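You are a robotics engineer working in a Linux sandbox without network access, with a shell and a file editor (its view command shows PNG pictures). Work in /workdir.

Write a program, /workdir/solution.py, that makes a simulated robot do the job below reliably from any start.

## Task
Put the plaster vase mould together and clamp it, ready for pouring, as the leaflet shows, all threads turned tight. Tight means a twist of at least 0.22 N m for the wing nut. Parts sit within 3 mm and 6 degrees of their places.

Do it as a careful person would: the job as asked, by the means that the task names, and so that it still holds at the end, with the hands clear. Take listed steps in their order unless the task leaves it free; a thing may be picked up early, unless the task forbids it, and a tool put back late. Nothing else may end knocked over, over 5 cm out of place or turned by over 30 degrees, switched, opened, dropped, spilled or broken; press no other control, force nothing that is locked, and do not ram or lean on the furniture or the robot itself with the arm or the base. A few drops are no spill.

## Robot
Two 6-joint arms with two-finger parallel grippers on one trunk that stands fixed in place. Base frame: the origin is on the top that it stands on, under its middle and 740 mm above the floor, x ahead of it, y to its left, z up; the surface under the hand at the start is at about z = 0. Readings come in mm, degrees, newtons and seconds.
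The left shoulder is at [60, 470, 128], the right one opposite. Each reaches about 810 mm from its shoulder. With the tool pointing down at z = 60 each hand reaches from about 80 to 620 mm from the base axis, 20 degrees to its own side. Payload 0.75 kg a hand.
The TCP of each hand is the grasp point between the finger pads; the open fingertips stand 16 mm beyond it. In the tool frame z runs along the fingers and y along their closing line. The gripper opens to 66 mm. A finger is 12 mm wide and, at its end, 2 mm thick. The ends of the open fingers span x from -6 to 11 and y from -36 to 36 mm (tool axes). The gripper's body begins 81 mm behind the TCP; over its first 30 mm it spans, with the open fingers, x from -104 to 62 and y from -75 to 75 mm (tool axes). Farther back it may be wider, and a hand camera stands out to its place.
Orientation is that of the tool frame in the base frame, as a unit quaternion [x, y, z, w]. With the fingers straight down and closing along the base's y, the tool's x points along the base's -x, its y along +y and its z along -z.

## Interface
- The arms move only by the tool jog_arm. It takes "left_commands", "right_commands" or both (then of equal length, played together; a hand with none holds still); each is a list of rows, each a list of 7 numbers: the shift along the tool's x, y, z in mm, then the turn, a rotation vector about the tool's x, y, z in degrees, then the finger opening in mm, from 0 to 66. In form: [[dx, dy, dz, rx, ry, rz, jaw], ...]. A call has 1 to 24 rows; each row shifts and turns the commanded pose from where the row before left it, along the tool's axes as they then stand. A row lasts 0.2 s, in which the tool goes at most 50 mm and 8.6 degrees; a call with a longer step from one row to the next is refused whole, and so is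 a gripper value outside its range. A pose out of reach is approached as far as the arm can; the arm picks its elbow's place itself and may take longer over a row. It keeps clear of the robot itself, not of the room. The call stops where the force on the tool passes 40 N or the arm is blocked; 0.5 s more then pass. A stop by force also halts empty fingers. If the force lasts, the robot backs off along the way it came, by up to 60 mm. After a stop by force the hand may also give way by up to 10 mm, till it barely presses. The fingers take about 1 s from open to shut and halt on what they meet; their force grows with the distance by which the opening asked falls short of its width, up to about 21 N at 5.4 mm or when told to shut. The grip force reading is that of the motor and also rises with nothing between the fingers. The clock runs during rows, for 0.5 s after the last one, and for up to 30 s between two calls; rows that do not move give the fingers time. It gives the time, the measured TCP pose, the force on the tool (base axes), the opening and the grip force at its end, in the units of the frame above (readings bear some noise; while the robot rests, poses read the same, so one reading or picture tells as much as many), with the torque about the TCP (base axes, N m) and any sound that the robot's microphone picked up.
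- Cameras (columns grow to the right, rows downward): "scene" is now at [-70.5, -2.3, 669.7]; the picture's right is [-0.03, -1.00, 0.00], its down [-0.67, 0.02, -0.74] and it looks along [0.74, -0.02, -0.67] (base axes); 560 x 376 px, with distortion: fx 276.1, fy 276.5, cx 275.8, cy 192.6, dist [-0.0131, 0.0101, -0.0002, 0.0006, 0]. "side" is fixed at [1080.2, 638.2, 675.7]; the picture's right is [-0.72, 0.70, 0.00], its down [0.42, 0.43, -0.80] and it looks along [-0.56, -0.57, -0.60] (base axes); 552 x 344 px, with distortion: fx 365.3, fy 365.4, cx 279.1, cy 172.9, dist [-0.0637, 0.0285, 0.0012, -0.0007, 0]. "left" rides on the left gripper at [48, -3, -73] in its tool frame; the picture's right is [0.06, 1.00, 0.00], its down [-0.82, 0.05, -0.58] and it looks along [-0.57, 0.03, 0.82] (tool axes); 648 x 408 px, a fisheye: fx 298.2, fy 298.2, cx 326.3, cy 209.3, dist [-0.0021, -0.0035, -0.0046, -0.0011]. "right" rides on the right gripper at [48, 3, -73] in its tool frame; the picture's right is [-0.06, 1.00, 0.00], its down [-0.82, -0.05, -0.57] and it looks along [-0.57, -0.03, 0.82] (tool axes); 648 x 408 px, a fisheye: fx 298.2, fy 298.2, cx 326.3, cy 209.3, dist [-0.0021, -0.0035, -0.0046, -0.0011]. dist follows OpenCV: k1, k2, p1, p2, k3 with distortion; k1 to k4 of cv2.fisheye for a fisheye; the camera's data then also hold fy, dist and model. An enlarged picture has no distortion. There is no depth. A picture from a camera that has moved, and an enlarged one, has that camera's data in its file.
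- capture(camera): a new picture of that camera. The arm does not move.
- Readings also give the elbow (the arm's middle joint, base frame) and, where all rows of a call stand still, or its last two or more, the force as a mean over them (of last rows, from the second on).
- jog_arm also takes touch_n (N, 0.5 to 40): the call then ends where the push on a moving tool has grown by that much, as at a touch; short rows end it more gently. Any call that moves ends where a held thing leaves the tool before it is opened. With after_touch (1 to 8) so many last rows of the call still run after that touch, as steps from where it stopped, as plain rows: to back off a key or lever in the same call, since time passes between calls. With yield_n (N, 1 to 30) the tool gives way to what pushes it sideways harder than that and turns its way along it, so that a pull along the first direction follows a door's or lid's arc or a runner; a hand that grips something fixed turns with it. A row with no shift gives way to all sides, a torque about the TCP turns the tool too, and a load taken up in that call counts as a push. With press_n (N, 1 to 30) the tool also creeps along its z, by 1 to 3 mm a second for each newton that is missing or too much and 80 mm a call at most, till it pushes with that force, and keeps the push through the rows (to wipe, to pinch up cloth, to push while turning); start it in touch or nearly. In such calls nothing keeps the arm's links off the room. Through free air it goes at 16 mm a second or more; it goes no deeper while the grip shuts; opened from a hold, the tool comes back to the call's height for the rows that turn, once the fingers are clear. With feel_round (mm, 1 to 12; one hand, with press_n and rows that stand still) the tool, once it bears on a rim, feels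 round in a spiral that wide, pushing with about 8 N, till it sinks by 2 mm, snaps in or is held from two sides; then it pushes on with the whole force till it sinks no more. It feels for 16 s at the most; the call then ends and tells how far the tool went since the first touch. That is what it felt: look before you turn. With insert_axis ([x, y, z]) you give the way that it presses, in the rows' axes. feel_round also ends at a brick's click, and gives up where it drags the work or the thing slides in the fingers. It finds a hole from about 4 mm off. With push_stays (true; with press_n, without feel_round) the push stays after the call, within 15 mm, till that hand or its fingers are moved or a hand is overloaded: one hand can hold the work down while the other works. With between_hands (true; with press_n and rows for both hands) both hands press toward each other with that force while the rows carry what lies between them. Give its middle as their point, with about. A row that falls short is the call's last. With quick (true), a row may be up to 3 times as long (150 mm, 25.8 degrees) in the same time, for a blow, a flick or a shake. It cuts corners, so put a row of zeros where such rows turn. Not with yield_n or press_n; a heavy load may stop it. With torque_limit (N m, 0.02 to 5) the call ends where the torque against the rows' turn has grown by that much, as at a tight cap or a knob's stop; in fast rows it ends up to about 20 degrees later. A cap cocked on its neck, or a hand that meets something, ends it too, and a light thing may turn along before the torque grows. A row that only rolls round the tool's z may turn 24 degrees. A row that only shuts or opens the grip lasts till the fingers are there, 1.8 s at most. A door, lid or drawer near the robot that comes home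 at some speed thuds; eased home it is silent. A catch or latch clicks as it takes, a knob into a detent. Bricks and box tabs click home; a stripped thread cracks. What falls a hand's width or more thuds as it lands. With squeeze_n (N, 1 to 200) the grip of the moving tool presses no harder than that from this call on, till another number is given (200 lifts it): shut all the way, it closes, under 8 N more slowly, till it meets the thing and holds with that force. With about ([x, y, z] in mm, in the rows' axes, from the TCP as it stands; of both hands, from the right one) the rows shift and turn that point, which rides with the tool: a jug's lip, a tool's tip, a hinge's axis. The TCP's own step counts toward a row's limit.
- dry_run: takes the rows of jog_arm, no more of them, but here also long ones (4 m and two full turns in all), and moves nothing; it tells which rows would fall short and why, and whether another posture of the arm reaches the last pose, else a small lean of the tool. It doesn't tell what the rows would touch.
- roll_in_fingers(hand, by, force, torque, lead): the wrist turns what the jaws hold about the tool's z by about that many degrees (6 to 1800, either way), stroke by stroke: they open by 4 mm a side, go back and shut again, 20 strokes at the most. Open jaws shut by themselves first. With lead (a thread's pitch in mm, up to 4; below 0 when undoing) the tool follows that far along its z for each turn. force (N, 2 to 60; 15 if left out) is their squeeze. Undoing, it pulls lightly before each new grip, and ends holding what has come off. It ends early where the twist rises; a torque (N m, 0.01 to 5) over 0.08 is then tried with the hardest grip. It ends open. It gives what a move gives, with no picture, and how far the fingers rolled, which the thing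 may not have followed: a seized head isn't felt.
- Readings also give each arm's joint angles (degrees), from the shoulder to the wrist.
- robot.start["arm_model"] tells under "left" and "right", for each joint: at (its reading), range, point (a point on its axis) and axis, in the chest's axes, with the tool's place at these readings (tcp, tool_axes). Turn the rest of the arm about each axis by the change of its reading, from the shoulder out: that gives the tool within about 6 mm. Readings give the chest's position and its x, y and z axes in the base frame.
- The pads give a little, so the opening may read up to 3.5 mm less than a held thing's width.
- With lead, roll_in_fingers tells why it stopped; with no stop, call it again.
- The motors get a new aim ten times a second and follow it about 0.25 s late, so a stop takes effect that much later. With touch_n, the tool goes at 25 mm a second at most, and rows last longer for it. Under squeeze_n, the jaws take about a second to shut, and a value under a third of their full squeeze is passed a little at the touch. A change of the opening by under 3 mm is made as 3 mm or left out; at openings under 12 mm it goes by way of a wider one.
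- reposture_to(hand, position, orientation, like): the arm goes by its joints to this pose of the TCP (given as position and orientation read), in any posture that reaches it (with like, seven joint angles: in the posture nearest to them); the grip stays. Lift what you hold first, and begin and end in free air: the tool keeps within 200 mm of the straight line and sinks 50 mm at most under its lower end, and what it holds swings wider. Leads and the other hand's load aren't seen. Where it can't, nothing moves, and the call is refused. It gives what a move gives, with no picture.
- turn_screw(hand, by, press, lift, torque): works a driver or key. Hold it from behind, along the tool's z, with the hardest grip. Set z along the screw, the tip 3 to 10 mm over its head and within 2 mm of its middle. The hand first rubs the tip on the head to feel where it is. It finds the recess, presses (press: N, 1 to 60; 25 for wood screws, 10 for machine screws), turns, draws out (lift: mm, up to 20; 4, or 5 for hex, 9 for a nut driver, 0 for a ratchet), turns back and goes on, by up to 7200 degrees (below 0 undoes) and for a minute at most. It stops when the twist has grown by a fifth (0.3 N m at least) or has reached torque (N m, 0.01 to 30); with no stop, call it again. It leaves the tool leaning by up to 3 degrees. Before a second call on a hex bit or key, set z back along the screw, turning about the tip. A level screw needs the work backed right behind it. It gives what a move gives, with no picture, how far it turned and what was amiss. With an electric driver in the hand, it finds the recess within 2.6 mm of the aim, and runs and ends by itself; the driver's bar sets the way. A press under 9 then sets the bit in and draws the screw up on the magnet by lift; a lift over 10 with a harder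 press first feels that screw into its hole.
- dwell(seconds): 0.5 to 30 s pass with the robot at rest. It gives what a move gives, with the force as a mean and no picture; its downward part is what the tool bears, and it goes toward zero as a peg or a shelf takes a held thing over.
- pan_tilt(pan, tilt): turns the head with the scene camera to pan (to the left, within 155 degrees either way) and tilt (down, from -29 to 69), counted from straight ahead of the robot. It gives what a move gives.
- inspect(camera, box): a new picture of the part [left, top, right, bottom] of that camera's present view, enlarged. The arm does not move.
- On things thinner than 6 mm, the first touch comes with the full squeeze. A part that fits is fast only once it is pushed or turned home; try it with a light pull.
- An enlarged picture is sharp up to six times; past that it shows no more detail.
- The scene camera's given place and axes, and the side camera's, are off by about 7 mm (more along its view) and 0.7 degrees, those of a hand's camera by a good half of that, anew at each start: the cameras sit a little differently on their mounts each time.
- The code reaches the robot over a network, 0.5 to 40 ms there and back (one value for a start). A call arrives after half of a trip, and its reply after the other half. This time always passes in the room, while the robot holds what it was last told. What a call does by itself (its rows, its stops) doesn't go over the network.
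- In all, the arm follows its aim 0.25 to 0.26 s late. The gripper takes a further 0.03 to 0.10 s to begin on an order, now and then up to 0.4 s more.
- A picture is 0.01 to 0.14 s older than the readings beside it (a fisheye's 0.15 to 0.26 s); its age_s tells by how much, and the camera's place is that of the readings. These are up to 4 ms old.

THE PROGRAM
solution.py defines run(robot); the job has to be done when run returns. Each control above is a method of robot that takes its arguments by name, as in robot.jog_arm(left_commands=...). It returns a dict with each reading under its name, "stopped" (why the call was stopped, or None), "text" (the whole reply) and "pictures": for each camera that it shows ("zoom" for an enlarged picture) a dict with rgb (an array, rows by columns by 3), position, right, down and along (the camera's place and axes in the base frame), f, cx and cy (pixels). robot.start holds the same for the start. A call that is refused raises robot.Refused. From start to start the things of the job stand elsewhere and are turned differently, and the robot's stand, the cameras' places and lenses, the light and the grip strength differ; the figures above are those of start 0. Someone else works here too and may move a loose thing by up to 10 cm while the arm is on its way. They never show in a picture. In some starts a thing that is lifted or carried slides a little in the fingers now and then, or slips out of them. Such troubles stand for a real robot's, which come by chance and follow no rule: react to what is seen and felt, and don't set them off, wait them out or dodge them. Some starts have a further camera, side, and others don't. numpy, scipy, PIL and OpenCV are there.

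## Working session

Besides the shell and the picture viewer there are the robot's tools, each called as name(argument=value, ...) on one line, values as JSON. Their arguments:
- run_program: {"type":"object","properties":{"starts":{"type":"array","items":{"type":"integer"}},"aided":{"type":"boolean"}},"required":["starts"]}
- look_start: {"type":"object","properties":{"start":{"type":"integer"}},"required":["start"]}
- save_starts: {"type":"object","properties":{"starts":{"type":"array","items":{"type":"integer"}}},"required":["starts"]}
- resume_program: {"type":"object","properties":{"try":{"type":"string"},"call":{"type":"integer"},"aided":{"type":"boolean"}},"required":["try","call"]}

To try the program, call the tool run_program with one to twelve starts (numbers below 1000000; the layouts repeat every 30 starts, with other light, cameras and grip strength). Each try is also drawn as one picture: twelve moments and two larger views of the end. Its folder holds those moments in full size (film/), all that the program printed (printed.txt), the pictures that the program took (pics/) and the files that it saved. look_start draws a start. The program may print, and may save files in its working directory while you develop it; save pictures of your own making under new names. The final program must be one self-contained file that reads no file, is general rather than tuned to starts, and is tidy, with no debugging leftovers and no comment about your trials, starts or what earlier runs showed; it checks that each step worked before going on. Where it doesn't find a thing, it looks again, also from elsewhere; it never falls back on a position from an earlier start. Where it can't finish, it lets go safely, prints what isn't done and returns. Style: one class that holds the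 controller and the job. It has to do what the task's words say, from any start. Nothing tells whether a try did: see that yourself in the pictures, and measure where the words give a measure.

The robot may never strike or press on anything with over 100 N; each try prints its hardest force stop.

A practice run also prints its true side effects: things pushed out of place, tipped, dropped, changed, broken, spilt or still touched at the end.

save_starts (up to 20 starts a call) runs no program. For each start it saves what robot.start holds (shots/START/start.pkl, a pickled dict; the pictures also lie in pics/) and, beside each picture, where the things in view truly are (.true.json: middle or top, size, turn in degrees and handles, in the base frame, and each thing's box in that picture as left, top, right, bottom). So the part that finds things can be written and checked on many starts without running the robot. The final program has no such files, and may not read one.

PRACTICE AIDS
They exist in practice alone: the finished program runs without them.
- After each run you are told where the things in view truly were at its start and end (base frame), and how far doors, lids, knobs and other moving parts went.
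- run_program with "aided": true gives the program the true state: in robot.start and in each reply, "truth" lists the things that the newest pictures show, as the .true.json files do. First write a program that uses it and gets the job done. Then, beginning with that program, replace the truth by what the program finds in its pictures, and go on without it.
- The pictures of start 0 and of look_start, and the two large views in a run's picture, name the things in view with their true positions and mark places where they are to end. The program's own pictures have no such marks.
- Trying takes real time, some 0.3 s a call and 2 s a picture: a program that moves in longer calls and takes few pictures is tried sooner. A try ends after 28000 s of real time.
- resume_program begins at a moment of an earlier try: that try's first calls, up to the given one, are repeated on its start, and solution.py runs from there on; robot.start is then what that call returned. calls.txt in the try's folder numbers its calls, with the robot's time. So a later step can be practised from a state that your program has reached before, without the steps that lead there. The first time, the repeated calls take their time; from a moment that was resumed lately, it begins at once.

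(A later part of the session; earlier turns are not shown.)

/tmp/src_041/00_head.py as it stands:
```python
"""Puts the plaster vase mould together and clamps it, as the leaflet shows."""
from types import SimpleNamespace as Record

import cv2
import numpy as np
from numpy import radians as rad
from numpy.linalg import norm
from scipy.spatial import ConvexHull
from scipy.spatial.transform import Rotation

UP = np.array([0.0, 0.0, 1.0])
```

```bash
cd /workdir; cat src/00_head.py src/10_geom.py src/25_models.py
```

```text
"""Puts the plaster vase mould together and clamps it, as the leaflet shows."""
from collections import Counter
from types import SimpleNamespace as Record

import cv2
import numpy as np
from numpy import radians as rad
from numpy.linalg import norm
from scipy.spatial import ConvexHull
from scipy.spatial.transform import Rotation

UP = np.array([0.0, 0.0, 1.0])


# ---------------------------------------------------------------- frames (mm, radians, 4 x 4 poses)

def rot(axis, angle):
    """Rotation matrix about an axis, given as 'x', 'y', 'z' or a unit vector."""
    if isinstance(axis, str):
        axis = np.eye(3)["xyz".index(axis)]
    return cv2.Rodrigues(np.asarray(axis, float) * angle)[0]


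def pose(R=None, p=(0, 0, 0)):
    T = np.eye(4)
    T[:3, 3] = p
    if R is not None:
        T[:3, :3] = R
    return T


def inv(T):
    return pose(T[:3, :3].T, -T[:3, :3].T @ T[:3, 3])


def apply(T, points):
    return np.asarray(points, float) @ T[:3, :3].T + T[:3, 3]


def unit(v):
    return v / np.maximum(norm(v, axis=-1, keepdims=True), 1e-9)


def rotvec(R):
    return Rotation.from_matrix(R).as_rotvec()


def nudged(T, d):
    """T shifted by d[:3] and turned about its own origin by d[3:], both in the outer axes."""
    return pose(cv2.Rodrigues(np.asarray(d[3:], float))[0] @ T[:3, :3], T[:3, 3] + d[:3])


def offset(T, origin):
    """The nudge that takes origin to T."""
    return np.r_[T[:3, 3] - origin[:3, 3], rotvec(T[:3, :3] @ origin[:3, :3].T)]


def shifted(T, shift):
    return pose(T[:3, :3], T[:3, 3] + shift)


def raised(T, height):
    return shifted(T, UP * height)


def yawed(angle, p=(0, 0, 0)):
    return pose(rot("z", angle), p)


def yaw_of(T):
    return np.arctan2(T[1, 0], T[0, 0])


def lean_of(T):
    """Angle between the pose's z and the vertical."""
    return np.arccos(np.clip(T[2, 2], -1, 1))


def wrapped(angle, period=2 * np.pi):
    return (angle + period / 2) % period - period / 2



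def between(first, last, part):
    return nudged(first, part * offset(last, first))


def steps_between(first, last, stride, turn):
    """How many steps of at most stride (mm) and turn (degrees) lead from one pose to another."""
    d = offset(last, first)
    return int(max(norm(d[:3]) / stride, norm(d[3:]) / rad(turn))) + 1


# ---------------------------------------------------------------- the things (each with its origin on the mould's axis, z up)

BOARD_TOP, BOARD_HALF = 12.0, np.array([165.0, 420.0])
ROD_X, ROD_RADIUS, ROD_SHOULDER, ROD_TOP = 78.0, 6.8, 115.8, 138.2
DISC_TOP, SIDE_HEIGHT, LEDGE, COLLAR_HEIGHT, YOKE_HEIGHT = 28.2, 70.0, 32.0, 18.0, 10.0


def opening_at(x, y, z, radius, facing=1):
    """The rim of a hole in a level face."""
    return lathe([(radius + 0.1, z + 0.04 * facing), (radius, z + 0.05 * facing)][::facing], 16, (x, y, 0), caps=False)


def tube(inner, outer, height):
    return lathe([(inner, 0), (outer, 0), (outer, height), (inner, height), (inner, 0)], 40, caps=False)


def base_mesh():
    studs = [lathe([(5.35, DISC_TOP), (4.55, DISC_TOP + 2.6), (3, DISC_TOP + 5.6)], 10, (*at[:2], 0))
             for at in arc(39, 0, rad([90 * k + s for k in range(4) for s in (-22, 22)]))]
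    rods = [lathe(profile, 12, (x, 0, 0)) for x in (-ROD_X, ROD_X) for profile in
            ([(ROD_RADIUS, 8.7), (ROD_RADIUS, ROD_SHOULDER)], [(3.85, ROD_SHOULDER), (3.85, ROD_TOP - 1.2), (3.2, ROD_TOP)])]
    disc = lathe([(51, 8.7), (51, DISC_TOP - 1.7), (49.8, DISC_TOP)], 40)
    return mesh(block((-99.8, -64.8, 2.9), (99.8, 64.8, 8.7)), disc, lathe([(13.2, DISC_TOP + 1), (13.2, DISC_TOP + 2.6)], 20), *studs, *rods)


def side_mesh():
    across = np.linspace(-1, 1, 11)
    profile = ((0, 51, 21.2), (24, 51, 26.7), (LEDGE, 51, 27.4), (LEDGE + 0.01, 48, 27.4), (44, 48, 26),
               (67, 48, 22.3), (SIDE_HEIGHT, 46.1, 22.7))
    rings = [np.vstack([arc(outer, z, across * (np.pi / 4 - 0.34 / outer)), arc(inner, z, across * (0.34 / inner - np.pi / 4))])
             for z, outer, inner in profile]
    return mesh(loft(rings), lathe([(5.3, SIDE_HEIGHT), (3.2, SIDE_HEIGHT + 6)], 12, (35, 0, 0)),
                *[opening_at(36.5, y, 0, 6.2, -1) for y in (-14.5, 14.5)])


def nut_mesh():
    wing = prism([(8.5, 3.35), (18.7, 8), (20.6, 20.6), (13, 21.7), (6, 10.8), (7.2, 7.1)], -1.66, 1.66)
    return mesh(lathe([(8.5, 0), (8.5, 11)], 20), opening_at(0, 0, 11, 4.3), opening_at(0, 0, 0, 4.3, -1),
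                *[placed(pose(rot("z", a) @ rot("x", np.pi / 2)), wing) for a in (0, np.pi)])


def yoke_mesh():
    outline = [(-95, -14), (-87, -22), (87, -22), (95, -14), (95, 14), (87, 22), (-87, 22), (-95, 14)]
    return mesh(prism(outline, 0, YOKE_HEIGHT),
                *[opening_at(x, 0, YOKE_HEIGHT, r) for x, r in ((0, 11.8), (-ROD_X, 4.75), (ROD_X, 4.75))])


def fingers_mesh(opening):
    """The ends of the two fingers in the tool frame."""
    sections = ((-30, -18.07, 17.59, 4.62, 3.0, 22.55), (16, -1.26, 8.65, -0.1, -0.1, 1.53))
    body = mesh(*[loft([[(x, s * (opening / 2 + y), z) for x, y in ((low, a), (high, b), (high, out), (low, out))[::s]]
                        for z, low, high, a, b, out in sections]) for s in (1, -1)])
    real = body.points[body.edges][:, :, 2].max(1) > 0
    body.edges, body.pairs, body.sharp = body.edges[real], body.pairs[real], False
    return body


MESH = {
    "base": base_mesh(),
    "side": side_mesh(),
    "hoop": mesh(tube(48.8, 52, 16), block((-6.25, 51.5, 0), (6.25, 69, 16)), block((-6.25, -69, 0), (6.25, -51.5, 16))),
    "collar": mesh(tube(20.6, 47, COLLAR_HEIGHT), *[placed(yawed(rad(a)), block((47, -2, 0), (48.8, 2, COLLAR_HEIGHT))) for a in range(0, 360, 90)]),
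    "yoke": yoke_mesh(),
    "nut": nut_mesh(),
    "funnel": mesh(lathe([(7.35, 0), (11, 0), (11, 18), (16.5, 18), (27, 39.4), (27, 54), (24, 54), (24, 44), (22.5, 37.5),
                          (9.5, 21), (7.35, 15), (7.35, 0)], 28, caps=False)),
    "board": mesh(block((*-BOARD_HALF, BOARD_TOP - 0.1), (*BOARD_HALF, BOARD_TOP))),
    "fittings": mesh(block((-64, 321, BOARD_TOP), (-16, 369, 32)), opening_at(-40, 345, 32, 11.8),
                     *[lathe([(3, BOARD_TOP), (3, 18)], 8, (-50, y, 0)) for y in (180, 255)],
                     *[block((-151, y - 5, BOARD_TOP), (-99, y + 5, 24)) for y in (215, 325)]),
    "leaflet": mesh(loft([[(x, -210, z), (x, 210, z), (x - 3.5, 210, z - 2), (x - 3.5, -210, z - 2)]
                          for x, z in ((96.5, 3), (-54.5, 265))])),
}
COUNT = {"base": 1, "funnel": 1, "hoop": 1, "yoke": 1, "collar": 1, "side": 4, "nut": 2}

# For each part: the height and the turns at which it sits in the mould, and the lift that takes it over what is there.
COLLAR_SEAT = DISC_TOP + SIDE_HEIGHT
YOKE_SEAT = COLLAR_SEAT + COLLAR_HEIGHT
SEAT = {"side": (DISC_TOP, range(0, 360, 90), 85), "hoop": (DISC_TOP + LEDGE, (0, 180), 95),
        "collar": (COLLAR_SEAT, range(0, 360, 90), 50), "yoke": (YOKE_SEAT, (0, 180), 35),
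        "nut": (ROD_TOP - 4, (0, 90, 180, 270), 19), "funnel": (YOKE_SEAT - 8, range(0, 360, 30), 45)}
TRAIL = 180.0
# The way into a seat, in the seat's axes: where the part is checked, and where it starts straight down.
APPROACH = {"side": ((10, 0, 18), (2, 0, 8)), "hoop": ((0, 0, 50), (0, 0, 41)), "collar": ((0, 0, 18), (0, 0, 9)),
            "yoke": ((0, 0, 35), (0, 0, 28)), "nut": ((0, 0, 14), (0, 0, 7)), "funnel": ((0, 0, 30), (0, 0, 22))}

# The turn about its own axis after which a thing looks the same, and the ways in which it can lie.
PERIOD = {"base": 180, "side": 360, "hoop": 180, "collar": 90, "yoke": 180, "nut": 180, "funnel": 0}
UPRIGHT, OVERTURNED = np.eye(3), rot("x", np.pi)
RESTS = {
    "base": [UPRIGHT], "hoop": [UPRIGHT], "collar": [UPRIGHT], "yoke": [UPRIGHT, rot("x", np.pi / 2)],
    "side": [UPRIGHT] + [rot("y", np.pi / 2) @ rot("z", rad(a)) for a in (180, 0, 45, -45)],
    "nut": [UPRIGHT, OVERTURNED] + [rot("x", rad(a)) @ rot("z", rad(b)) for a, b in ((70, 0), (90, -15), (90, 15), (120, 0))],
    "funnel": [UPRIGHT, OVERTURNED, rot("y", rad(90)), rot("y", rad(70))],
}

# Colours against the board's grey: ranges of log(red / green), log(green / blue) and log(green).
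PLASTER = ((-0.08, 0.1), (-0.08, 0.12), (0.36, 9))
TINT = {
    "base": ((-9, -0.05), (-9, -0.06), (-1.2, 0.2)), "side": PLASTER, "collar": PLASTER, "leaflet": PLASTER,
    "board": ((-9, 0.08), (-9, 0.1), (-0.55, 0.36)),
    "hoop": ((0.6, 9), (-0.2, 0.3), (-9, 9)), "yoke": ((0.21, 0.36), (0.15, 0.33), (-0.6, -0.1)),
    "funnel": ((0.1, 0.6), (1.05, 9), (-9, 9)), "nut": ((0.08, 0.36), (0.45, 1.05), (-9, 9)),
}
```

```bash
cd /workdir; cat src/30_arm.py
```

```text
# ---------------------------------------------------------------- the arms' kinematics

HANDS = ("left", "right")
SHOULDER = {"left": np.array([59.9, 469.9, 128.0]), "right": np.array([59.9, -470.1, 128.0])}
UPPER_ARM, FOREARM, WRIST = np.array([59.55, 0.0, 300.0]), 300.0, 199.7
JOINT_SIGNS = {"left": np.array([-1, 1, 1, -1, 1, -1]), "right": np.ones(6)}
DOWNWARD = np.diag([-1.0, 1.0, -1.0])
JOINT_LOW, JOINT_HIGH, FULL_SPAN = rad([-165, -95, 8, -165, 16, -165]), rad([165, 68, 170, 165, 123, 165]), 596.0


def turns(axis, angles):
    """Poses that turn about the axis 0, 1 or 2 by an array of angles."""
    angles = np.asarray(angles, float)
    T = np.tile(np.eye(4), (*angles.shape, 1, 1))
    i, j = (axis + 1) % 3, (axis + 2) % 3
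    T[..., i, i] = T[..., j, j] = np.cos(angles)
    T[..., j, i], T[..., i, j] = np.sin(angles), -np.sin(angles)
    return T


def links(hand, q):
    """Poses of the elbow, the wrist and the tool at the joint angles q."""
    elbow = pose(None, SHOULDER[hand]) @ turns(2, q[0]) @ turns(1, q[1]) @ pose(None, UPPER_ARM)
    wrist = elbow @ turns(1, q[2] - np.pi / 2) @ pose(None, (FOREARM, 0, 0))
    tool = wrist @ turns(0, q[3]) @ turns(1, q[4]) @ turns(0, q[5]) @ pose(None, (WRIST, 0, 0)) @ turns(1, np.pi / 2)
    return elbow, wrist, tool


def tool_at(hand, q):
    return links(hand, q)[2]


def joints_for(hand, T):
    """Joint angles for one tool pose or an array of them, with the arm stretched where it is too short."""
    wrist = T[..., :3, 3] - T[..., :3, 2] * WRIST - SHOULDER[hand]
    upper, bend = norm(UPPER_ARM), np.arctan2(UPPER_ARM[0], UPPER_ARM[2])
    span = np.clip(norm(wrist, axis=-1), 30, upper + FOREARM - 1e-6)
    waist = np.arctan2(wrist[..., 1], wrist[..., 0])
    shoulder = (np.arctan2(norm(wrist[..., :2], axis=-1), wrist[..., 2]) - bend
                - np.arccos((upper ** 2 + span ** 2 - FOREARM ** 2) / (2 * upper * span)))
    elbow = np.pi + bend - np.arccos((upper ** 2 + FOREARM ** 2 - span ** 2) / (2 * upper * FOREARM))
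    M = turns(1, np.pi / 2 - shoulder - elbow) @ turns(2, -waist) @ T @ turns(1, -np.pi / 2)
    return np.stack([waist, shoulder, elbow, np.arctan2(M[..., 1, 0], -M[..., 2, 0]),
                     np.arccos(np.clip(M[..., 0, 0], -1, 1)), np.arctan2(M[..., 0, 1], M[..., 0, 2])], axis=-1)


def pointing(hand, p, roll=0.0, tilt=0.0):
    """A tool pose at p, tilted away from the shoulder; at no roll the camera is on the shoulder's side."""
    away = np.arctan2(*(p - SHOULDER[hand])[1::-1])
    return pose(rot("z", away) @ rot("y", -tilt) @ DOWNWARD @ rot("z", roll), p)


def read_joints(reading, hand):
    """Joint angles from a reading: the orientation from its joints, the place from its finer TCP position."""
    q = rad(np.delete(reading[hand + "_joint angles"], 2)) * JOINT_SIGNS[hand]
    return joints_for(hand, pose(tool_at(hand, q)[:3, :3], reading[hand + "_position"]))


def true_links(arm, q):
    """Where the elbow, the wrist and the tool of a calibrated arm truly are when its joints read q."""
    return [arm.stand @ T for T in links(arm.hand, (q + arm.zeros).T)]


def true_joints(arm, T):
    return joints_for(arm.hand, inv(arm.stand) @ T) - arm.zeros


def span_of(arm, T):
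    """Distance from the shoulder to the wrist."""
    return norm(T[..., :3, 3] - WRIST * T[..., :3, 2] - apply(arm.stand, SHOULDER[arm.hand]), axis=-1)


def within_reach(arm, T):
    """Tool poses, leant about their own points as far as the arm's length asks."""
    out = T[..., :3, 3] - apply(arm.stand, SHOULDER[arm.hand])
    far, ahead = norm(out, axis=-1, keepdims=True), T[..., :3, 2]
    most = np.arccos(np.clip((far ** 2 + WRIST ** 2 - (FULL_SPAN - 0.5) ** 2) / (2 * far * WRIST), -1, 1))
    excess = np.arccos(np.clip(np.sum(ahead * out / far, axis=-1, keepdims=True), -1, 1)) - most
    leant = T.copy()
    leant[..., :3, :3] = Rotation.from_rotvec(unit(np.cross(ahead, out)) * np.maximum(excess, 0)).as_matrix() @ T[..., :3, :3]
    return leant


def backed(T, distance):
    """A tool pose drawn back along its fingers."""
    return T @ pose(None, (0, 0, -distance))


def sag(hand, q):
    """How far the soft joints come to rest from their command under the arm's weight."""
    _, wrist, tool = (norm(T[:2, 3] - SHOULDER[hand][:2]) for T in links(hand, q))
    return rad([0, 0.1 + 0.002 * tool, 0.5, 0, 0.002 * (tool - wrist), 0])
```

```bash
cd /workdir; cat src/40_vision.py src/45_find.py
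```

```text
# ---------------------------------------------------------------- pictures

def view_of(picture):
    """An enlarged picture with its camera, whose pose takes camera axes to the base frame."""
    u, _, v = np.linalg.svd(np.c_[picture["right"], picture["down"], picture["along"]])
    rgb = cv2.GaussianBlur(np.asarray(picture["rgb"], np.float32), (0, 0), 0.8)
    size = np.array(rgb.shape[1::-1])
    return Record(pose=pose(u @ v, picture["position"]), rgb=rgb, size=size, frame=np.array([(0, 0), size - 1]),
                  f=np.array([picture["f"], picture.get("fy", picture["f"])]), centre=np.array([picture["cx"], picture["cy"]]),
                  blockers=[], edges={})


def stitched(tiles):
    """One picture from enlarged pictures that were taken from the same place."""
    f = tiles[0]["f"]
    corners = np.array([(np.array([[0, 0], tile["rgb"].shape[1::-1]]) - 0.5 - (tile["cx"], tile["cy"])) * f / tile["f"]
                        for tile in tiles])
    centre = -0.5 - corners[:, 0].min(0)
    size = tuple((corners[:, 1].max(0) + centre).astype(int).tolist())
    total, weight = 0, 1e-6
    for tile in tiles:
        k = f / tile["f"]
        warp = np.array([[k, 0, centre[0] - k * tile["cx"]], [0, k, centre[1] - k * tile["cy"]]])
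        ramp = np.minimum.outer(*[np.minimum(np.arange(n) + 0.1, np.arange(n)[::-1] + 0.1) for n in tile["rgb"].shape[:2]])
        ramp = cv2.warpAffine(ramp.astype(np.float32), warp, size)[..., None]
        total = total + ramp * cv2.warpAffine(tile["rgb"], warp, size, flags=cv2.INTER_CUBIC, borderMode=cv2.BORDER_REPLICATE)
        weight = weight + ramp
    return {**tiles[0], "rgb": total / weight, "cx": centre[0], "cy": centre[1]}


def project(view, points):
    """Pixels of points in the base frame."""
    p = (points - view.pose[:3, 3]) @ view.pose[:3, :3]
    return p[..., :2] / np.maximum(p[..., 2:], 1.0) * view.f + view.centre


def on_plane(view, pixels, z):
    """Where the rays through pixels meet the height z."""
    flat = (np.asarray(pixels, float) - view.centre) / view.f
    rays = np.concatenate([flat, np.ones_like(flat[..., :1])], axis=-1) @ view.pose[:3, :3].T
    return view.pose[:3, 3] + rays * (z - view.pose[2, 3]) / np.minimum(rays[..., 2:], -1e-3)


def in_view(view, pixels, margin=2):
    low, high = np.maximum(view.frame[0], 0), np.minimum(view.frame[1], view.size - 1)
    return np.all((pixels >= low + margin) & (pixels <= high - margin), axis=-1)


def sample(image, pixels):
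    """Bilinear values of an image at a two-dimensional array of pixels."""
    return cv2.remap(image, pixels.astype(np.float32), None, cv2.INTER_LINEAR, borderMode=cv2.BORDER_REPLICATE)


def hidden(eye, points, bodies, slack=1.0):
    """Which points are hidden from the eye by bodies, a list of (mesh, pose)."""
    rays = points - eye
    reach = norm(rays, axis=1)
    rays = (rays / reach[:, None]).astype(np.float32)
    result = np.zeros(len(points), bool)
    for body, T in bodies:
        middle = apply(T, body.middle) - eye
        near = np.flatnonzero(~result & (norm(np.cross(rays, middle), axis=1) < body.radius))
        if not len(near):
            continue
        corners = (apply(T, body.points) - eye)[body.faces]
        normals = body.normals @ T[:3, :3].T
        height = np.sum(normals * corners[:, 0], axis=1)
        front = height < 0
        corners, normals, height = corners[front], normals[front], height[front]
        inside = np.ones((len(near), len(corners)), bool)
        for i in range(3):
            inside &= rays[near] @ np.cross(corners[:, i], corners[:, i - 2]).T.astype(np.float32) <= 0
        ray, face = np.nonzero(inside)
        depth = height[face] / np.minimum(np.sum(rays[near[ray]] * normals[face], axis=1), -1e-9)
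        result[near[ray[depth < reach[near[ray]] - slack]]] = True
    return result


def edge_points(view, body, T, others=(), count=260):
    """Evenly spread points on the edges that show: (points, their edges' directions, whether on the outline)."""
    eye = view.pose[:3, 3]
    facing = np.sum(body.normals * (apply(inv(T), eye) - body.points[body.faces[:, 0]]), axis=1) > 0
    a, b = facing[body.pairs].T
    chosen = np.flatnonzero((a != b) | (body.sharp & a))
    ends = body.points[body.edges[chosen]]
    pixels = np.clip(project(view, apply(T, ends)), -0.3 * view.size, 1.3 * view.size)
    run = np.r_[0, np.cumsum(norm(pixels[:, 1] - pixels[:, 0], axis=1) + 1e-6)]
    spots = np.arange(0.5, count) * run[-1] / count
    k = np.searchsorted(run, spots) - 1
    part = ((spots - run[k]) / (run[k + 1] - run[k]))[:, None]
    points = ends[k, 0] * (1 - part) + ends[k, 1] * part
    along = unit(ends[k, 1] - ends[k, 0])
    world = apply(T, points)
    keep = in_view(view, project(view, world), 4) & (apply(inv(view.pose), world)[:, 2] > 10)
    keep[keep] = ~hidden(eye, world[keep], [(body, T), *others, *view.blockers], 2.5)
    return Record(points=points[keep], along=along[keep], outline=(a != b)[chosen][k][keep],
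                  edge=chosen[k][keep], part=part[keep], share=keep.mean())


def edge_frames(view, T, found):
    """Pixels of edge points and the unit normals of their edges in the picture."""
    pixels = project(view, apply(T, found.points))
    tangents = unit(project(view, apply(T, found.points + 0.2 * found.along)) - pixels)
    return pixels, np.c_[-tangents[:, 1], tangents[:, 0]]


def nearest_steps(view, pixels, normals, span):
    """For each pixel: the distance along its normal to the likeliest step in colour, and a weight for it."""
    steps = np.arange(-span - 2, span + 3)
    line = pixels[:, None] + steps[None, :, None] * normals[:, None]
    side = np.c_[normals[:, 1], -normals[:, 0]][:, None]
    profile = sum(sample(view.rgb, line + k * side) for k in (-2, -1, 0, 1, 2)) / 5
    slope = norm(profile[:, 2:] - profile[:, :-2], axis=2)
    left, mid, right = slope[:, :-2], slope[:, 1:-1], slope[:, 2:]
    strength = np.where((mid >= left) & (mid > right), mid / (profile[:, 2:-2].mean(2) + 20), 0)
    merit = strength / (strength + 0.15) * np.exp(-(steps[2:-2] / span) ** 2)
    best = (np.arange(len(pixels)), merit.argmax(1))
    fine = 0.5 * (left - right)[best] / np.minimum((left - 2 * mid + right)[best], -1e-6)
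    return steps[2:-2][best[1]] + np.clip(fine, -0.5, 0.5), np.clip((strength[best] - 0.02) / 0.1, 0, 1)


def pixel_motion(view, T, points, normals):
    """How far each edge point moves along its normal for each component of a nudge of T."""
    world = apply(T, points)
    here = project(view, world)
    pull = np.stack([np.sum((project(view, world + 0.1 * e) - here) * normals, axis=1) / 0.1 for e in np.eye(3)], 1)
    return np.c_[pull, np.cross(world - T[:3, 3], pull)]


def fit(views, body, T, spread, others=(), spans=(12, 8, 5, 3, 2), prior=None, count=260):
    """Moves the pose T until the body's edges lie on those in the views.

    spread is how far (mm, radians) the six parts of a nudge may be expected to take the pose from prior.
    Gives the pose, the share of visible edge that was matched, and the share of edge that is visible.
    """
    prior = T if prior is None else prior
    stiffness = np.diag(1 / np.asarray(spread, float) ** 2)
    result = Record(pose=T, score=0.0, share=0.0, certainty=stiffness)
    for span in spans:
        rows, gaps, weights, shares = [], [], [], []
        for view in views:
            found = edge_points(view, body, T, others, count)
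            if len(found.points) > 8:
                pixels, normals = edge_frames(view, T, found)
                gap, weight = nearest_steps(view, pixels, normals, span)
                rows.append(pixel_motion(view, T, found.points, normals))
                gaps.append(gap)
                weights.append(weight)
                shares.append(found.share)
        if not rows:
            return Record(pose=T, score=0.0, share=0.0, certainty=stiffness)
        J, gap, weight = np.vstack(rows), np.concatenate(gaps), np.concatenate(weights)
        step, away = np.zeros(6), offset(T, prior)
        for scale in np.geomspace(span, max(span / 4, 0.7), 6):
            w = weight / (1 + ((gap - J @ step) / scale) ** 2) ** 2 / (3 * max(scale, 1.0) ** 2) * 260 / count
            certainty = J.T @ (J * w[:, None]) + stiffness
            step = np.linalg.solve(certainty, J.T @ (w * gap) - stiffness @ away)
        T = nudged(T, step)
        score = np.mean(np.sqrt(weight) * np.exp(-((gap - J @ step) / 1.5) ** 2))
        result = Record(pose=T, score=score, share=max(shares), certainty=certainty)
    return result


def edge_maps(view, blur):
    """For eight directions of the normal: how near each pixel lies to an edge that runs that way."""
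    if blur not in view.edges:
        gx, gy = (cv2.Sobel(np.log(np.maximum(view.rgb, 0) + 20), cv2.CV_32F, *d, scale=0.25) for d in ((1, 0), (0, 1)))
        xx, yy, xy = (gx * gx).sum(2), (gy * gy).sum(2), (gx * gy).sum(2)
        strength = np.clip((np.sqrt(xx + yy) - 0.04) / 0.15, 0, 1)
        angle = 0.5 * np.arctan2(2 * xy, xx - yy)
        disc = cv2.getStructuringElement(cv2.MORPH_ELLIPSE, (blur | 1, blur | 1))
        maps = []
        for k in range(8):
            spread = cv2.GaussianBlur(cv2.dilate(strength * np.cos(angle - k * np.pi / 8) ** 8, disc), (0, 0), blur / 2)
            maps.append(spread - 0.6 * cv2.blur(spread, (8 * blur, 8 * blur)))
        view.edges[blur] = np.array(maps)
    return view.edges[blur]


def slide(view, body, guesses, reach, others=(), keep=4, blur=5):
    """Slides each guessed pose level over the view by up to reach (mm); the best placings, best first."""
    maps, results = edge_maps(view, blur), []
    for T in guesses:
        found = edge_points(view, body, T, others, 140)
        if len(found.points) < 20:
            continue
        pixels, normals = edge_frames(view, T, found)
        bins = np.round(np.arctan2(normals[:, 1], normals[:, 0]) * 8 / np.pi).astype(int) % 8
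        world = apply(T, found.points)
        motion = np.stack([project(view, world + e) - pixels for e in np.eye(3)[:2]], 1)
        pitch = max(0.7 * blur / norm(motion, axis=2).mean(), reach / 22)
        grid = np.mgrid[-reach:reach + 1e-3:pitch, -reach:reach + 1e-3:pitch].reshape(2, -1).T
        grid = grid[norm(grid, axis=1) <= reach * 1.05]
        spots = np.clip(pixels[:, None] + grid @ motion, 0, view.size - 1).round().astype(int)
        score = maps[bins[:, None], spots[..., 1], spots[..., 0]].mean(0)
        results.append((score.max(), shifted(T, [*grid[score.argmax()], 0])))
    results.sort(key=lambda r: -r[0])
    return [T for _, T in results[:keep]]



def silhouette(view, body, T):
    """Mask of the pixels that a body covers."""
    mask = np.zeros(view.rgb.shape[:2], np.uint8)
    points = apply(T, body.points)
    ahead = (apply(inv(view.pose), points)[:, 2] > 5)[body.faces].all(1)
    for corners in (np.clip(project(view, points), -2e4, 2e4) * 8).astype(np.int32)[body.faces[ahead]]:
        cv2.fillConvexPoly(mask, corners, 1, shift=3)
    return mask


# ---------------------------------------------------------------- finding things

TABLE = np.array([[120.0, -580.0], [650.0, 580.0]])
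SEEN, NEAR_SEEN = 0.55, 0.4


def scale_at(view, point):
    """Pixels to the millimetre at a point."""
    return view.f[0] / max(apply(inv(view.pose), point)[2], 10)


def around(view, point, radius, scale):
    """The part of a view that lies round a point, resampled to a scale."""
    k = min(scale / scale_at(view, point), 2.0)
    half = int(1.25 * radius * scale_at(view, point) * k) + 12
    shift = half - project(view, point) * k
    rgb = cv2.GaussianBlur(view.rgb, (0, 0), 0.5 / k) if k < 0.7 else view.rgb
    rgb = cv2.warpAffine(rgb, np.c_[np.eye(2) * k, shift], (2 * half, 2 * half), borderMode=cv2.BORDER_REPLICATE)
    return Record(pose=view.pose, rgb=rgb, size=np.array([2 * half] * 2), f=view.f * k, centre=view.centre * k + shift,
                  frame=view.frame * k + shift, blockers=view.blockers, edges={})


def by_its_marks(view, T, others):
    """A collar's pose, turned so that its four dark marks lie where the view shows them."""
    angles = rad(np.arange(-45, 315, 1.5))
    points = apply(T, [arc(radius, z, angles) for radius, z in ((48.8, 4), (48.8, 9), (48.8, 14), (47.9, COLLAR_HEIGHT))])
    pixels, wall = project(view, points), mesh(tube(20.6, 47, COLLAR_HEIGHT))
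    shown = in_view(view, pixels) & ~hidden(view.pose[:3, 3], points.reshape(-1, 3), [(wall, T), *others, *view.blockers]).reshape(4, -1)
    bright = np.log(np.maximum(sample(view.rgb, pixels).mean(2), 0) + 10)
    dip = np.maximum(np.minimum(np.roll(bright, 4, 1), np.roll(bright, -4, 1)) - bright, 0) * shown
    dip = sum(np.roll(dip.reshape(-1, 60).sum(0), k) for k in (-1, 0, 1))
    return T @ yawed(angles[dip.argmax()])


def locate(view, kind, guesses, reach, others=(), tilt=0.1, keep=4):
    """The best fit of a thing within reach (mm) of one of the guessed poses."""
    body = MESH[kind]
    middles = np.array([apply(T, body.middle) for T in guesses])
    small = around(view, middles.mean(0), body.radius + reach + np.ptp(middles, axis=0).max() / 2, 2 / (body.radius / 25) ** 0.5)
    spread = (8, 8, 5, tilt, tilt, 0.2)
    fits = [fit([small], body, T, spread, others, (9, 6, 4, 3), count=160) for T in slide(small, body, guesses, reach, others, keep)]
    if not fits:
        return Record(pose=guesses[0], score=0.0, share=0.0)
    best = max(fits, key=lambda found: found.score)
    if kind == "collar":
        best.pose = by_its_marks(view, best.pose, others)
    first = int(np.clip(3 * view.f[0] / small.f[0], 3, 12))
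    return fit([view], body, best.pose, spread, others, (first, (first + 3) // 2, 3))


def tinted(view, kind):
    """Mask of the pixels that have a kind's colour."""
    r, g, b = np.moveaxis(np.log((view.rgb + 3) / (view.grey + 3)), 2, 0)
    return np.all([(low < v) & (v < high) for v, (low, high) in zip((r - g, g - b, g), TINT[kind])], axis=0).astype(np.uint8)


def patch(view, low, high):
    """Mask of a box on the table."""
    return silhouette(view, mesh(block(low, high)), np.eye(4))


def floor_under(board, point):
    return BOARD_TOP if np.all(np.abs(apply(inv(board), point)[:2]) < BOARD_HALF) else 0.0


def resting(kind, R, point, floor):
    """The pose of a thing that is turned by R, has its middle over a point and lies on a floor."""
    T = pose(R, point - R @ MESH[kind].middle)
    return raised(T, floor - apply(T, MESH[kind].points)[:, 2].min())


def ways_to_lie(view, kind, pixel, board):
    """Poses in which a thing would show its colour at a pixel: a list for each way that it can lie."""
    ways = []
    for k, R in enumerate(RESTS[kind]):
        height = np.ptp(MESH[kind].points @ R[2]) * {"base": 0.05, "side": 0.8}.get(kind, 0.5)
        floor = floor_under(board, on_plane(view, pixel, BOARD_TOP + height)) + (12 if kind == "yoke" and not k else 0)
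        point = on_plane(view, pixel, floor + height)
        period = PERIOD[kind] if abs(R[2, 2]) > 0.9 else 360
        step = {"base": 8, "yoke": 8, "hoop": 12, "collar": 90}.get(kind, 20)
        ways.append([resting(kind, rot("z", rad(a)) @ R, point, floor) for a in range(0, max(period, 1), step)])
    return ways


def search(view, kind, count, board, others):
    """Up to count things of a kind that the view shows besides the other bodies."""
    body, found = MESH[kind], []
    colour = tinted(view, kind)
    left = cv2.morphologyEx(colour, cv2.MORPH_OPEN, np.ones((3, 3))) & patch(view, (*TABLE[0], 0), (*TABLE[1], 90 if kind == "side" else 30))
    for other in [*others, *view.blockers]:
        left &= 1 - cv2.dilate(silhouette(view, *other), np.ones((5, 5)))
    for _ in range(count + 5):
        gap = int(body.radius * 0.2 * scale_at(view, on_plane(view, view.size / 2, 0))) | 1
        _, labels = cv2.connectedComponents(cv2.dilate(left, np.ones((gap, gap))))
        labels *= left
        if len(found) == count or not labels.any():
            break
        blob = (labels == np.bincount(labels.ravel())[1:].argmax() + 1).astype(np.uint8)
        pixels = np.argwhere(blob)[:, ::-1]
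        scale = scale_at(view, on_plane(view, pixels.mean(0), 30))
        if len(pixels) < 0.06 * (body.radius * scale) ** 2:
            break
        middle = pixels.mean(0)
        if kind == "side":
            middle = np.argwhere((depth := cv2.blur(blob.astype(np.float32), (int(30 * scale),) * 2)) == depth.max())[0, ::-1]
        bodies = [*others, *[(body, T) for T in found]]
        best = Record(score=0.0)
        for guesses in ways_to_lie(view, kind, middle, board):
            tried = locate(view, kind, guesses, min(0.8 * body.radius, 45), bodies, 0.25 if kind == "nut" else 0.05)
            mask = silhouette(view, body, tried.pose)
            near = np.sum(blob & mask) / min(len(pixels), 0.25 * mask.sum() + 1)
            tried.score *= min(1.0, near + 0.3) * min(1.0, tried.share / 0.3)
            if tried.score > best.score:
                best = tried
            if best.score > 0.78:
                break
        if best.score > SEEN:
            found.append(best.pose)
            left &= 1 - cv2.dilate(silhouette(view, body, best.pose), np.ones((7, 7)))
        else:
            left &= 1 - blob
    return found


def wide_fit(view, kind, guesses, spread):
    """Fits a big, flat thing: first so that it covers most of its colour, then to that colour's outline."""
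    body = MESH[kind]
    mask = cv2.morphologyEx(tinted(view, kind), cv2.MORPH_CLOSE, np.ones((7, 7))).astype(np.float32)
    plain = Record(**{**vars(view), "rgb": cv2.GaussianBlur(np.dstack([60 + 120 * mask] * 3), (0, 0), 1.5)})
    worth = lambda T: np.sum(mask[::2, ::2][silhouette(view, body, T)[::2, ::2] > 0] - 0.5)
    T = max(guesses, key=worth)
    for size in np.repeat([2, 1, 0.4], 4):
        T = max([T] + [nudged(T, sign * size * step) for step in np.diag(spread)[[0, 1, 5]] for sign in (1, -1)], key=worth)
    best = fit([plain], body, T, spread, spans=(20, 12, 8, 5), count=500)
    back = unit(T[:3, 3] - view.pose[:3, 3]) * spread[2]
    for _ in range(2):
        starts = [shifted(best.pose, k * back + (0, y, 0)) for k in (-1, 0, 1) for y in (-30, -15, -6, 0, 6, 15, 30)]
        best = max((fit([view], body, start, spread, spans=(6, 4, 3), count=400) for start in starts), key=lambda found: found.score)
    return best


def grounded(eye, kind, T, board):
    """A pose moved along the line of sight till the thing lies on its floor, and levelled if it nearly stands."""
    middle = apply(T, MESH[kind].middle)
    if lean_of(T) < rad(1.2 if kind == "base" else 7) and kind != "funnel":
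        T = shifted(yawed(yaw_of(T)), middle - rot("z", yaw_of(T)) @ MESH[kind].middle)
    sight = unit(middle - eye)
    points = apply(T, MESH[kind].points)
    under = np.array([floor_under(board, point) for point in points])
    gap = min((np.min(points[:, 2] - under) - rest for rest in {"yoke": (0, 12), "base": (2.9,)}.get(kind, (0,))), key=abs)
    return shifted(T, -sight * gap / sight[2]) if abs(gap) < (6 if kind in ("nut", "funnel") else 10) else T


def track(view, body, T, spread, others, count=300):
    """Fits a body that lies within a few millimetres of a pose."""
    scale = scale_at(view, apply(T, body.middle))
    spans = [max(int(reach * scale), 3) for reach in (5, 3.5, 2.5, 1.5, 1, 0.6)]
    return fit([view], body, T, spread, others, spans, count=count)


def misfit(kind, T, seat):
    """How far a part is from its seat; under 1 it sits."""
    middle = MESH[kind].middle
    shift, turn = apply(T, middle) - apply(seat, middle), rotvec(T[:3, :3] @ seat[:3, :3].T)
    return max(norm(shift[:2]) / 2.5, abs(shift[2]) / 2, norm(turn[:2]) / rad(3.5), abs(turn[2]) / rad(4.5) * (PERIOD[kind] > 0))
```

```bash
cd /workdir; cat src/50_room.py src/52_grips.py
```

```text
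# ---------------------------------------------------------------- room to move

CELL, MAP_CORNER, MAP_SIZE = 2.0, np.array([0.0, -800.0]), np.array([420, 800])
# A finger's sections: z, its range in x, and its inner and outer face from the half opening.
FINGER = np.array([(-78, -24, 24, 3, 23), (-48, -28, 28, 3, 22), (-30, -18, 18, 3, 22.5), (16, -2, 9.5, 0, 2.2)])
PADS = np.array([3.0, 0.0, 10.0])
HAND_BLOCKS = [block((-24, -78, -104), (24, 78, -77)), block((20, -14, -97), (62, 14, -72)),
               block((-122, -32, -150), (-40, 32, -95)), block((-50, -32, -230), (45, 32, -104))]


def cloud(body, pitch):
    """Points all over a body's faces."""
    parts = []
    for corners in body.points[body.faces]:
        lengths = norm(corners - corners[[1, 2, 0]], axis=1)
        a, b, tip = np.roll(corners, -lengths.argmin(), axis=0)
        across, along = (np.linspace(0, 1, int(length / pitch) + 2)[:, None] for length in (lengths.min(), lengths.max()))
        parts.append((tip + along[:, None] * (a + across * (b - a) - tip)).reshape(-1, 3))
    points = np.vstack(parts)
    return points[np.unique(np.round(points / pitch) @ (1e8, 1e4, 1), return_index=True)[1]]


def finger_section(z):
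    return [np.interp(z, FINGER[:, 0], column) for column in FINGER.T[1:]]


def finger_points(depths):
    """Points round both shut fingers, and the way in which each moves as they open."""
    points = np.array([(x, s * y, z, 0, s / 2, 0) for z in depths for low, high, inner, outer in [finger_section(z)]
                       for x in np.linspace(low, high, 4) for y in (inner, outer) for s in (1, -1)])
    return points[:, :3], points[:, 3:]


CLOUD = {kind: cloud(body, 1.3) for kind, body in MESH.items()}
SPARSE = {kind: cloud(body, 8) for kind, body in MESH.items()}
TIPS, KNUCKLES = finger_points(np.arange(16, -30, -4)), finger_points(range(-32, -79, -11))
PALM = cloud(mesh(*HAND_BLOCKS), 14)


def cells(points):
    return tuple(np.moveaxis(np.clip((points[..., :2] - MAP_CORNER) / CELL, 0, MAP_SIZE - 1).astype(int), -1, 0))


def terrain(things):
    """Height maps of the table with things on it; each is widened by the margin (mm) that is its key."""
    heights = np.zeros(MAP_SIZE, np.float32)
    for thing in things:
        points = apply(thing.pose, CLOUD[thing.kind])
        np.maximum.at(heights, cells(points), points[:, 2].astype(np.float32))
    ground = {0: heights}
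    for k in range(1, 19):
        heights = cv2.dilate(heights, cv2.getStructuringElement(cv2.MORPH_RECT if k % 3 == 2 else cv2.MORPH_CROSS, (3, 3)))
        if k in (1, 2, 4, 8, 18):
            ground[2 * k] = heights
    return ground


def spread_over(poses, points):
    """Points (one set, or a set for each pose) as each of the poses places them."""
    return points @ np.swapaxes(poses[..., :3, :3], -1, -2) + poses[..., None, :3, 3]


def crowding(ground, points, *levels):
    """The cost of each set of points: that of the dearest level (margin, headroom, cost) which it breaks."""
    where = cells(points)
    return np.max([np.where((points[..., 2] < ground[margin][where] + headroom).any(-1), cost, 0)
                   for margin, headroom, cost in levels], axis=0)


def arm_crowding(arm, q, opening, ground):
    """The cost of coming close to things, for an array of postures; infinite where the arm would touch."""
    elbow, wrist, tool = true_links(arm, q)
    shoulder, part = apply(arm.stand, SHOULDER[arm.hand]), np.linspace(0.2, 1, 9)[:, None]
    elbow, wrist = elbow[:, None, :3, 3], wrist[:, None, :3, 3]
    limbs = np.concatenate([shoulder + part * (elbow - shoulder), elbow + part * (wrist - elbow)], axis=1)
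    opening = np.reshape(opening, (-1, 1, 1))
    tips, knuckles = (spread_over(tool, points + opening * ways) for points, ways in (TIPS, KNUCKLES))
    body = np.concatenate([knuckles, spread_over(tool, PALM)], axis=1)
    return (crowding(ground, tips, (0, -2, np.inf), (0, 0.5, 4.0), (2, 0.5, 2.0), (4, 0.5, 0.8), (8, 0, 0.3))
            + crowding(ground, body, (2, 1, np.inf), (4, 4, 4.0), (8, 7, 1.5), (16, 12, 0.5))
            + crowding(ground, limbs, (36, 30, np.inf), (36, 60, 1.0)))


def strain(arm, tools):
    """How awkward an array of tool poses is for an arm; infinite where it can't take them."""
    span, lean = span_of(arm, tools), np.arccos(np.clip(-tools[..., 2, 2], -1, 1))
    cost = np.full(span.shape, np.inf)
    near = (span < FULL_SPAN) & (span > 165) & (lean < rad(75))
    q = true_joints(arm, tools[near])
    slack = np.minimum(q - JOINT_LOW, JOINT_HIGH - q).min(-1)
    cost[near] = (np.where(slack < 0, np.inf, np.clip(1 - slack / 0.15, 0, 1)) + (lean[near] / rad(40)) ** 2
                  + np.maximum(span[near] - 565, 0) ** 2 / 900)
    return cost


def hand_mesh(opening):
    """The fingers and their carriers, as they hide things from the hand's camera."""
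    shapes = FINGER[1:], [(-70, -24, 24, 15, 52), (-40, -24, 24, 15, 50), (-29, -14, 14, 15, 46)]
    return mesh(plain=[loft([[(x, s * (opening / 2 + y), z) for x, y in ((low, inner), (high, inner), (high, outer), (low, outer))[::s]]
                             for z, low, high, inner, outer in shape]) for shape in shapes for s in (1, -1)])


def line(arm, first, last, near, stride, turn=5):
    """Postures that take the tool along a straight line, starting out from the posture near."""
    count = steps_between(first, last, stride, turn)
    poses = np.array([between(first, last, k / count) for k in range(1, count + 1)])
    return np.unwrap(np.vstack([near, true_joints(arm, within_reach(arm, poses))]), axis=0)[1:]


def route(arm, goal, ground, headroom):
    """Postures that take the tool up as far as need be, across and down to a goal."""
    here, end = true_links(arm, arm.q)[2], true_joints(arm, goal)
    load = np.zeros((0, 3)) if arm.load is None else apply(inv(arm.grip.tool), SPARSE[arm.load.kind])
    points = np.vstack([*[at + arm.opening * ways for at, ways in (TIPS, KNUCKLES)], PALM, load])
    options = []
    for height in np.arange(min(here[2, 3], goal[2, 3]), 360, 15):
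        up, down = (line(arm, T, raised(T, max(height - T[2, 3], 0)), q, 22) for T, q in ((here, arm.q), (goal, end)))
        up, down = (np.clip(leg, JOINT_LOW - 0.03, JOINT_HIGH + 0.03) for leg in (up, down))
        tools = true_links(arm, np.linspace(up[-1], down[-1], 21))[2]
        count = int(np.ceil(max(norm(np.diff(tools[:, :3, 3], axis=0), axis=1).max() * 20 / 32,
                                np.abs(up[-1] - down[-1]).sum() / rad(11), 1)))
        fine = np.linspace(up[-1], down[-1], 3 * count + 1)
        cost = (crowding(ground, spread_over(true_links(arm, fine)[2], points),
                         (2, headroom + 2, 100), (8, headroom + 8, 10), (16, headroom + 15, 1)).max()
                + min(arm_crowding(arm, fine, arm.opening, ground).max(), 200) + height / 200)
        options.append((cost, [*up, up[-1], *fine[3::3], *down[::-1], end]))
    return min(options, key=lambda option: option[0])[1]


# ---------------------------------------------------------------- grips

def pinch(point, axis, reach, cost, depth=6.0, gap=8.0, seats=True, x=3.0):
    """A place to take a thing: across what lies within reach of a point along an axis, so deep behind the fingertips.

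    The fingers open by gap beside it; seats tells whether it may go into the mould so; x is its place across the pads.
    """
    return Record(point=np.array(point, float), axis=np.array(axis, float), reach=reach, cost=cost, depth=depth, gap=gap, seats=seats, x=x)


def radial(degrees, radius=1.0, z=0.0):
    return arc(radius, z, rad([degrees]))[0]


def in_wing(degrees):
    return radial(degrees)[[0, 2, 1]]


PINCHES = {
    "base": [pinch((x, 0, 96), radial(a), 9, 0) for x in (-ROD_X, ROD_X) for a in range(0, 180, 15)],
    "side": [pinch(radial(a, 35, 62), radial(a), 16, (a / 30) ** 2, 7, 6) for a in (-30, -15, 0, 15, 30)],
    "hoop": [pinch((0, y, 9), (1, 0, 0), 8, 0) for y in (-62, 62)]
    + [pinch(radial(a, 50.4, 9), radial(a), 4, 1, seats=False) for a in range(0, 360, 15) if abs(a % 180 - 90) > 20],
    "collar": [pinch(radial(a, 34, z), radial(a), 15, cost, 7, 6) for a in range(0, 360, 15) for z, cost in ((11, 0), (15, 1))],
    "yoke": [pinch((x, 0, 7), (0, 1, 0), 25, abs(x) / 20, 4) for x in (-35, 0, 35)],
    "funnel": [pinch((0, 0, 47), radial(a), 30, 0.5, 5) for a in range(0, 180, 15)]
    + [pinch(radial(a, 25.5, 48), radial(a), 4, 1) for a in range(0, 360, 20)],
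    "nut": [pinch((0, 0, 6), (0, 1, 0), 10, 0, 3.5, x=1.5), pinch((0, 0, 17), (1, 0, 0), 25, 0.5, 5, 6, seats=False)]
    + [pinch((0, y, 5.5), UP, 7, cost, depth, 5, seats=False) for y, depth, cost in ((0, 4, 1), (6.5, 4, 2.5), (-6.5, 4, 2.5))]
    + [pinch((s * 14.2, 0, 12.3), in_wing(-s * 32.7), 9, cost, depth, 5, seats=False) for s in (1, -1) for depth, cost in ((6, 0), (3.5, 2))]
    + [pinch((s * 6, 0, 10.3), in_wing(s * 35.3), 22, 3, 5, 6, seats=False) for s in (1, -1)],
}


def grips_of(kind):
    """All ways to take a thing: the tool's poses in its frame, with widths, openings and costs."""
    found = []
    for place in PINCHES[kind]:
        away = CLOUD[kind] - place.point
        along = away @ place.axis
        ends = along[(norm(np.cross(away, place.axis), axis=1) < 0.6 * place.depth) & (np.abs(along) < place.reach)]
        middle, width = place.point + place.axis * (ends.max() + ends.min()) / 2, np.ptp(ends)
        opening = min(width + 2 * place.gap, 66)
        first = unit(np.cross(place.axis, (0, 1, 0) if abs(place.axis[2]) > 1e-3 else UP))
        for angle in np.arange(0, 360, 7.5 if kind in ("nut", "side") else 15):
            ahead = rot(place.axis, rad(angle)) @ first
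            for closing in (place.axis, -place.axis):
                tool = pose(np.c_[np.cross(closing, ahead), closing, ahead], middle) @ pose(None, (-place.x, 0, place.depth - 16))
                x, y, z = apply(inv(tool), CLOUD[kind]).T
                low, high, inner, outer = finger_section(z)
                swept = (z < 16.5) & (x > low) & (x < high) & (np.abs(y) < opening / 2 + outer + 2)
                early = np.max(np.abs(y[swept]) - inner[swept], initial=0) - width / 2
                if early < 3.5 and not np.any((z < -66) & (np.abs(x) < 65)):
                    seats = place.seats and (kind != "nut" or ahead[2] < -0.999)
                    found.append((tool, width, opening, place.cost + max(early, 0) ** 2 / 8, seats))
    return table_of(found)


def stud_grips():
    """The ways to take a lying side by its stud, with a corner of each fingertip at the top face."""
    found = []
    for a in range(0, 360, 15):
        for way, corner, tilt in [(-1, 8.65, 13), *[(*edge, tilt) for edge in ((-1, 8.65), (1, -1.26)) for tilt in (22, 31, 40, 49)]]:
            ahead, closing = -radial(a, np.cos(rad(tilt)), np.sin(rad(tilt))), way * radial(a + 90)
            tips = pose(np.c_[np.cross(closing, ahead), closing, ahead], (35, 0, SIDE_HEIGHT - 0.5) - radial(a, 4.5))
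            found.append((tips @ pose(None, (-corner, 0, -16)), 9.5, 22.0, 0.0, False))
    return table_of(found)


def table_of(grips):
    return Record(**dict(zip(("tool", "width", "opening", "cost", "seats"), map(np.array, zip(*grips)))))


def one_of(grips, k):
    return Record(**{name: values[k] for name, values in vars(grips).items()})


def alike(grips, grip):
    """Which of the grips are much the same as one."""
    change = inv(grip.tool) @ grips.tool
    return (norm(change[:, :3, 3], axis=1) < 12) & (np.trace(change[:, :3, :3], axis1=1, axis2=2) > 1 + 2 * np.cos(rad(20)))


GRIPS = {"stud": stud_grips(), **{kind: grips_of(kind) for kind in PINCHES}}
```

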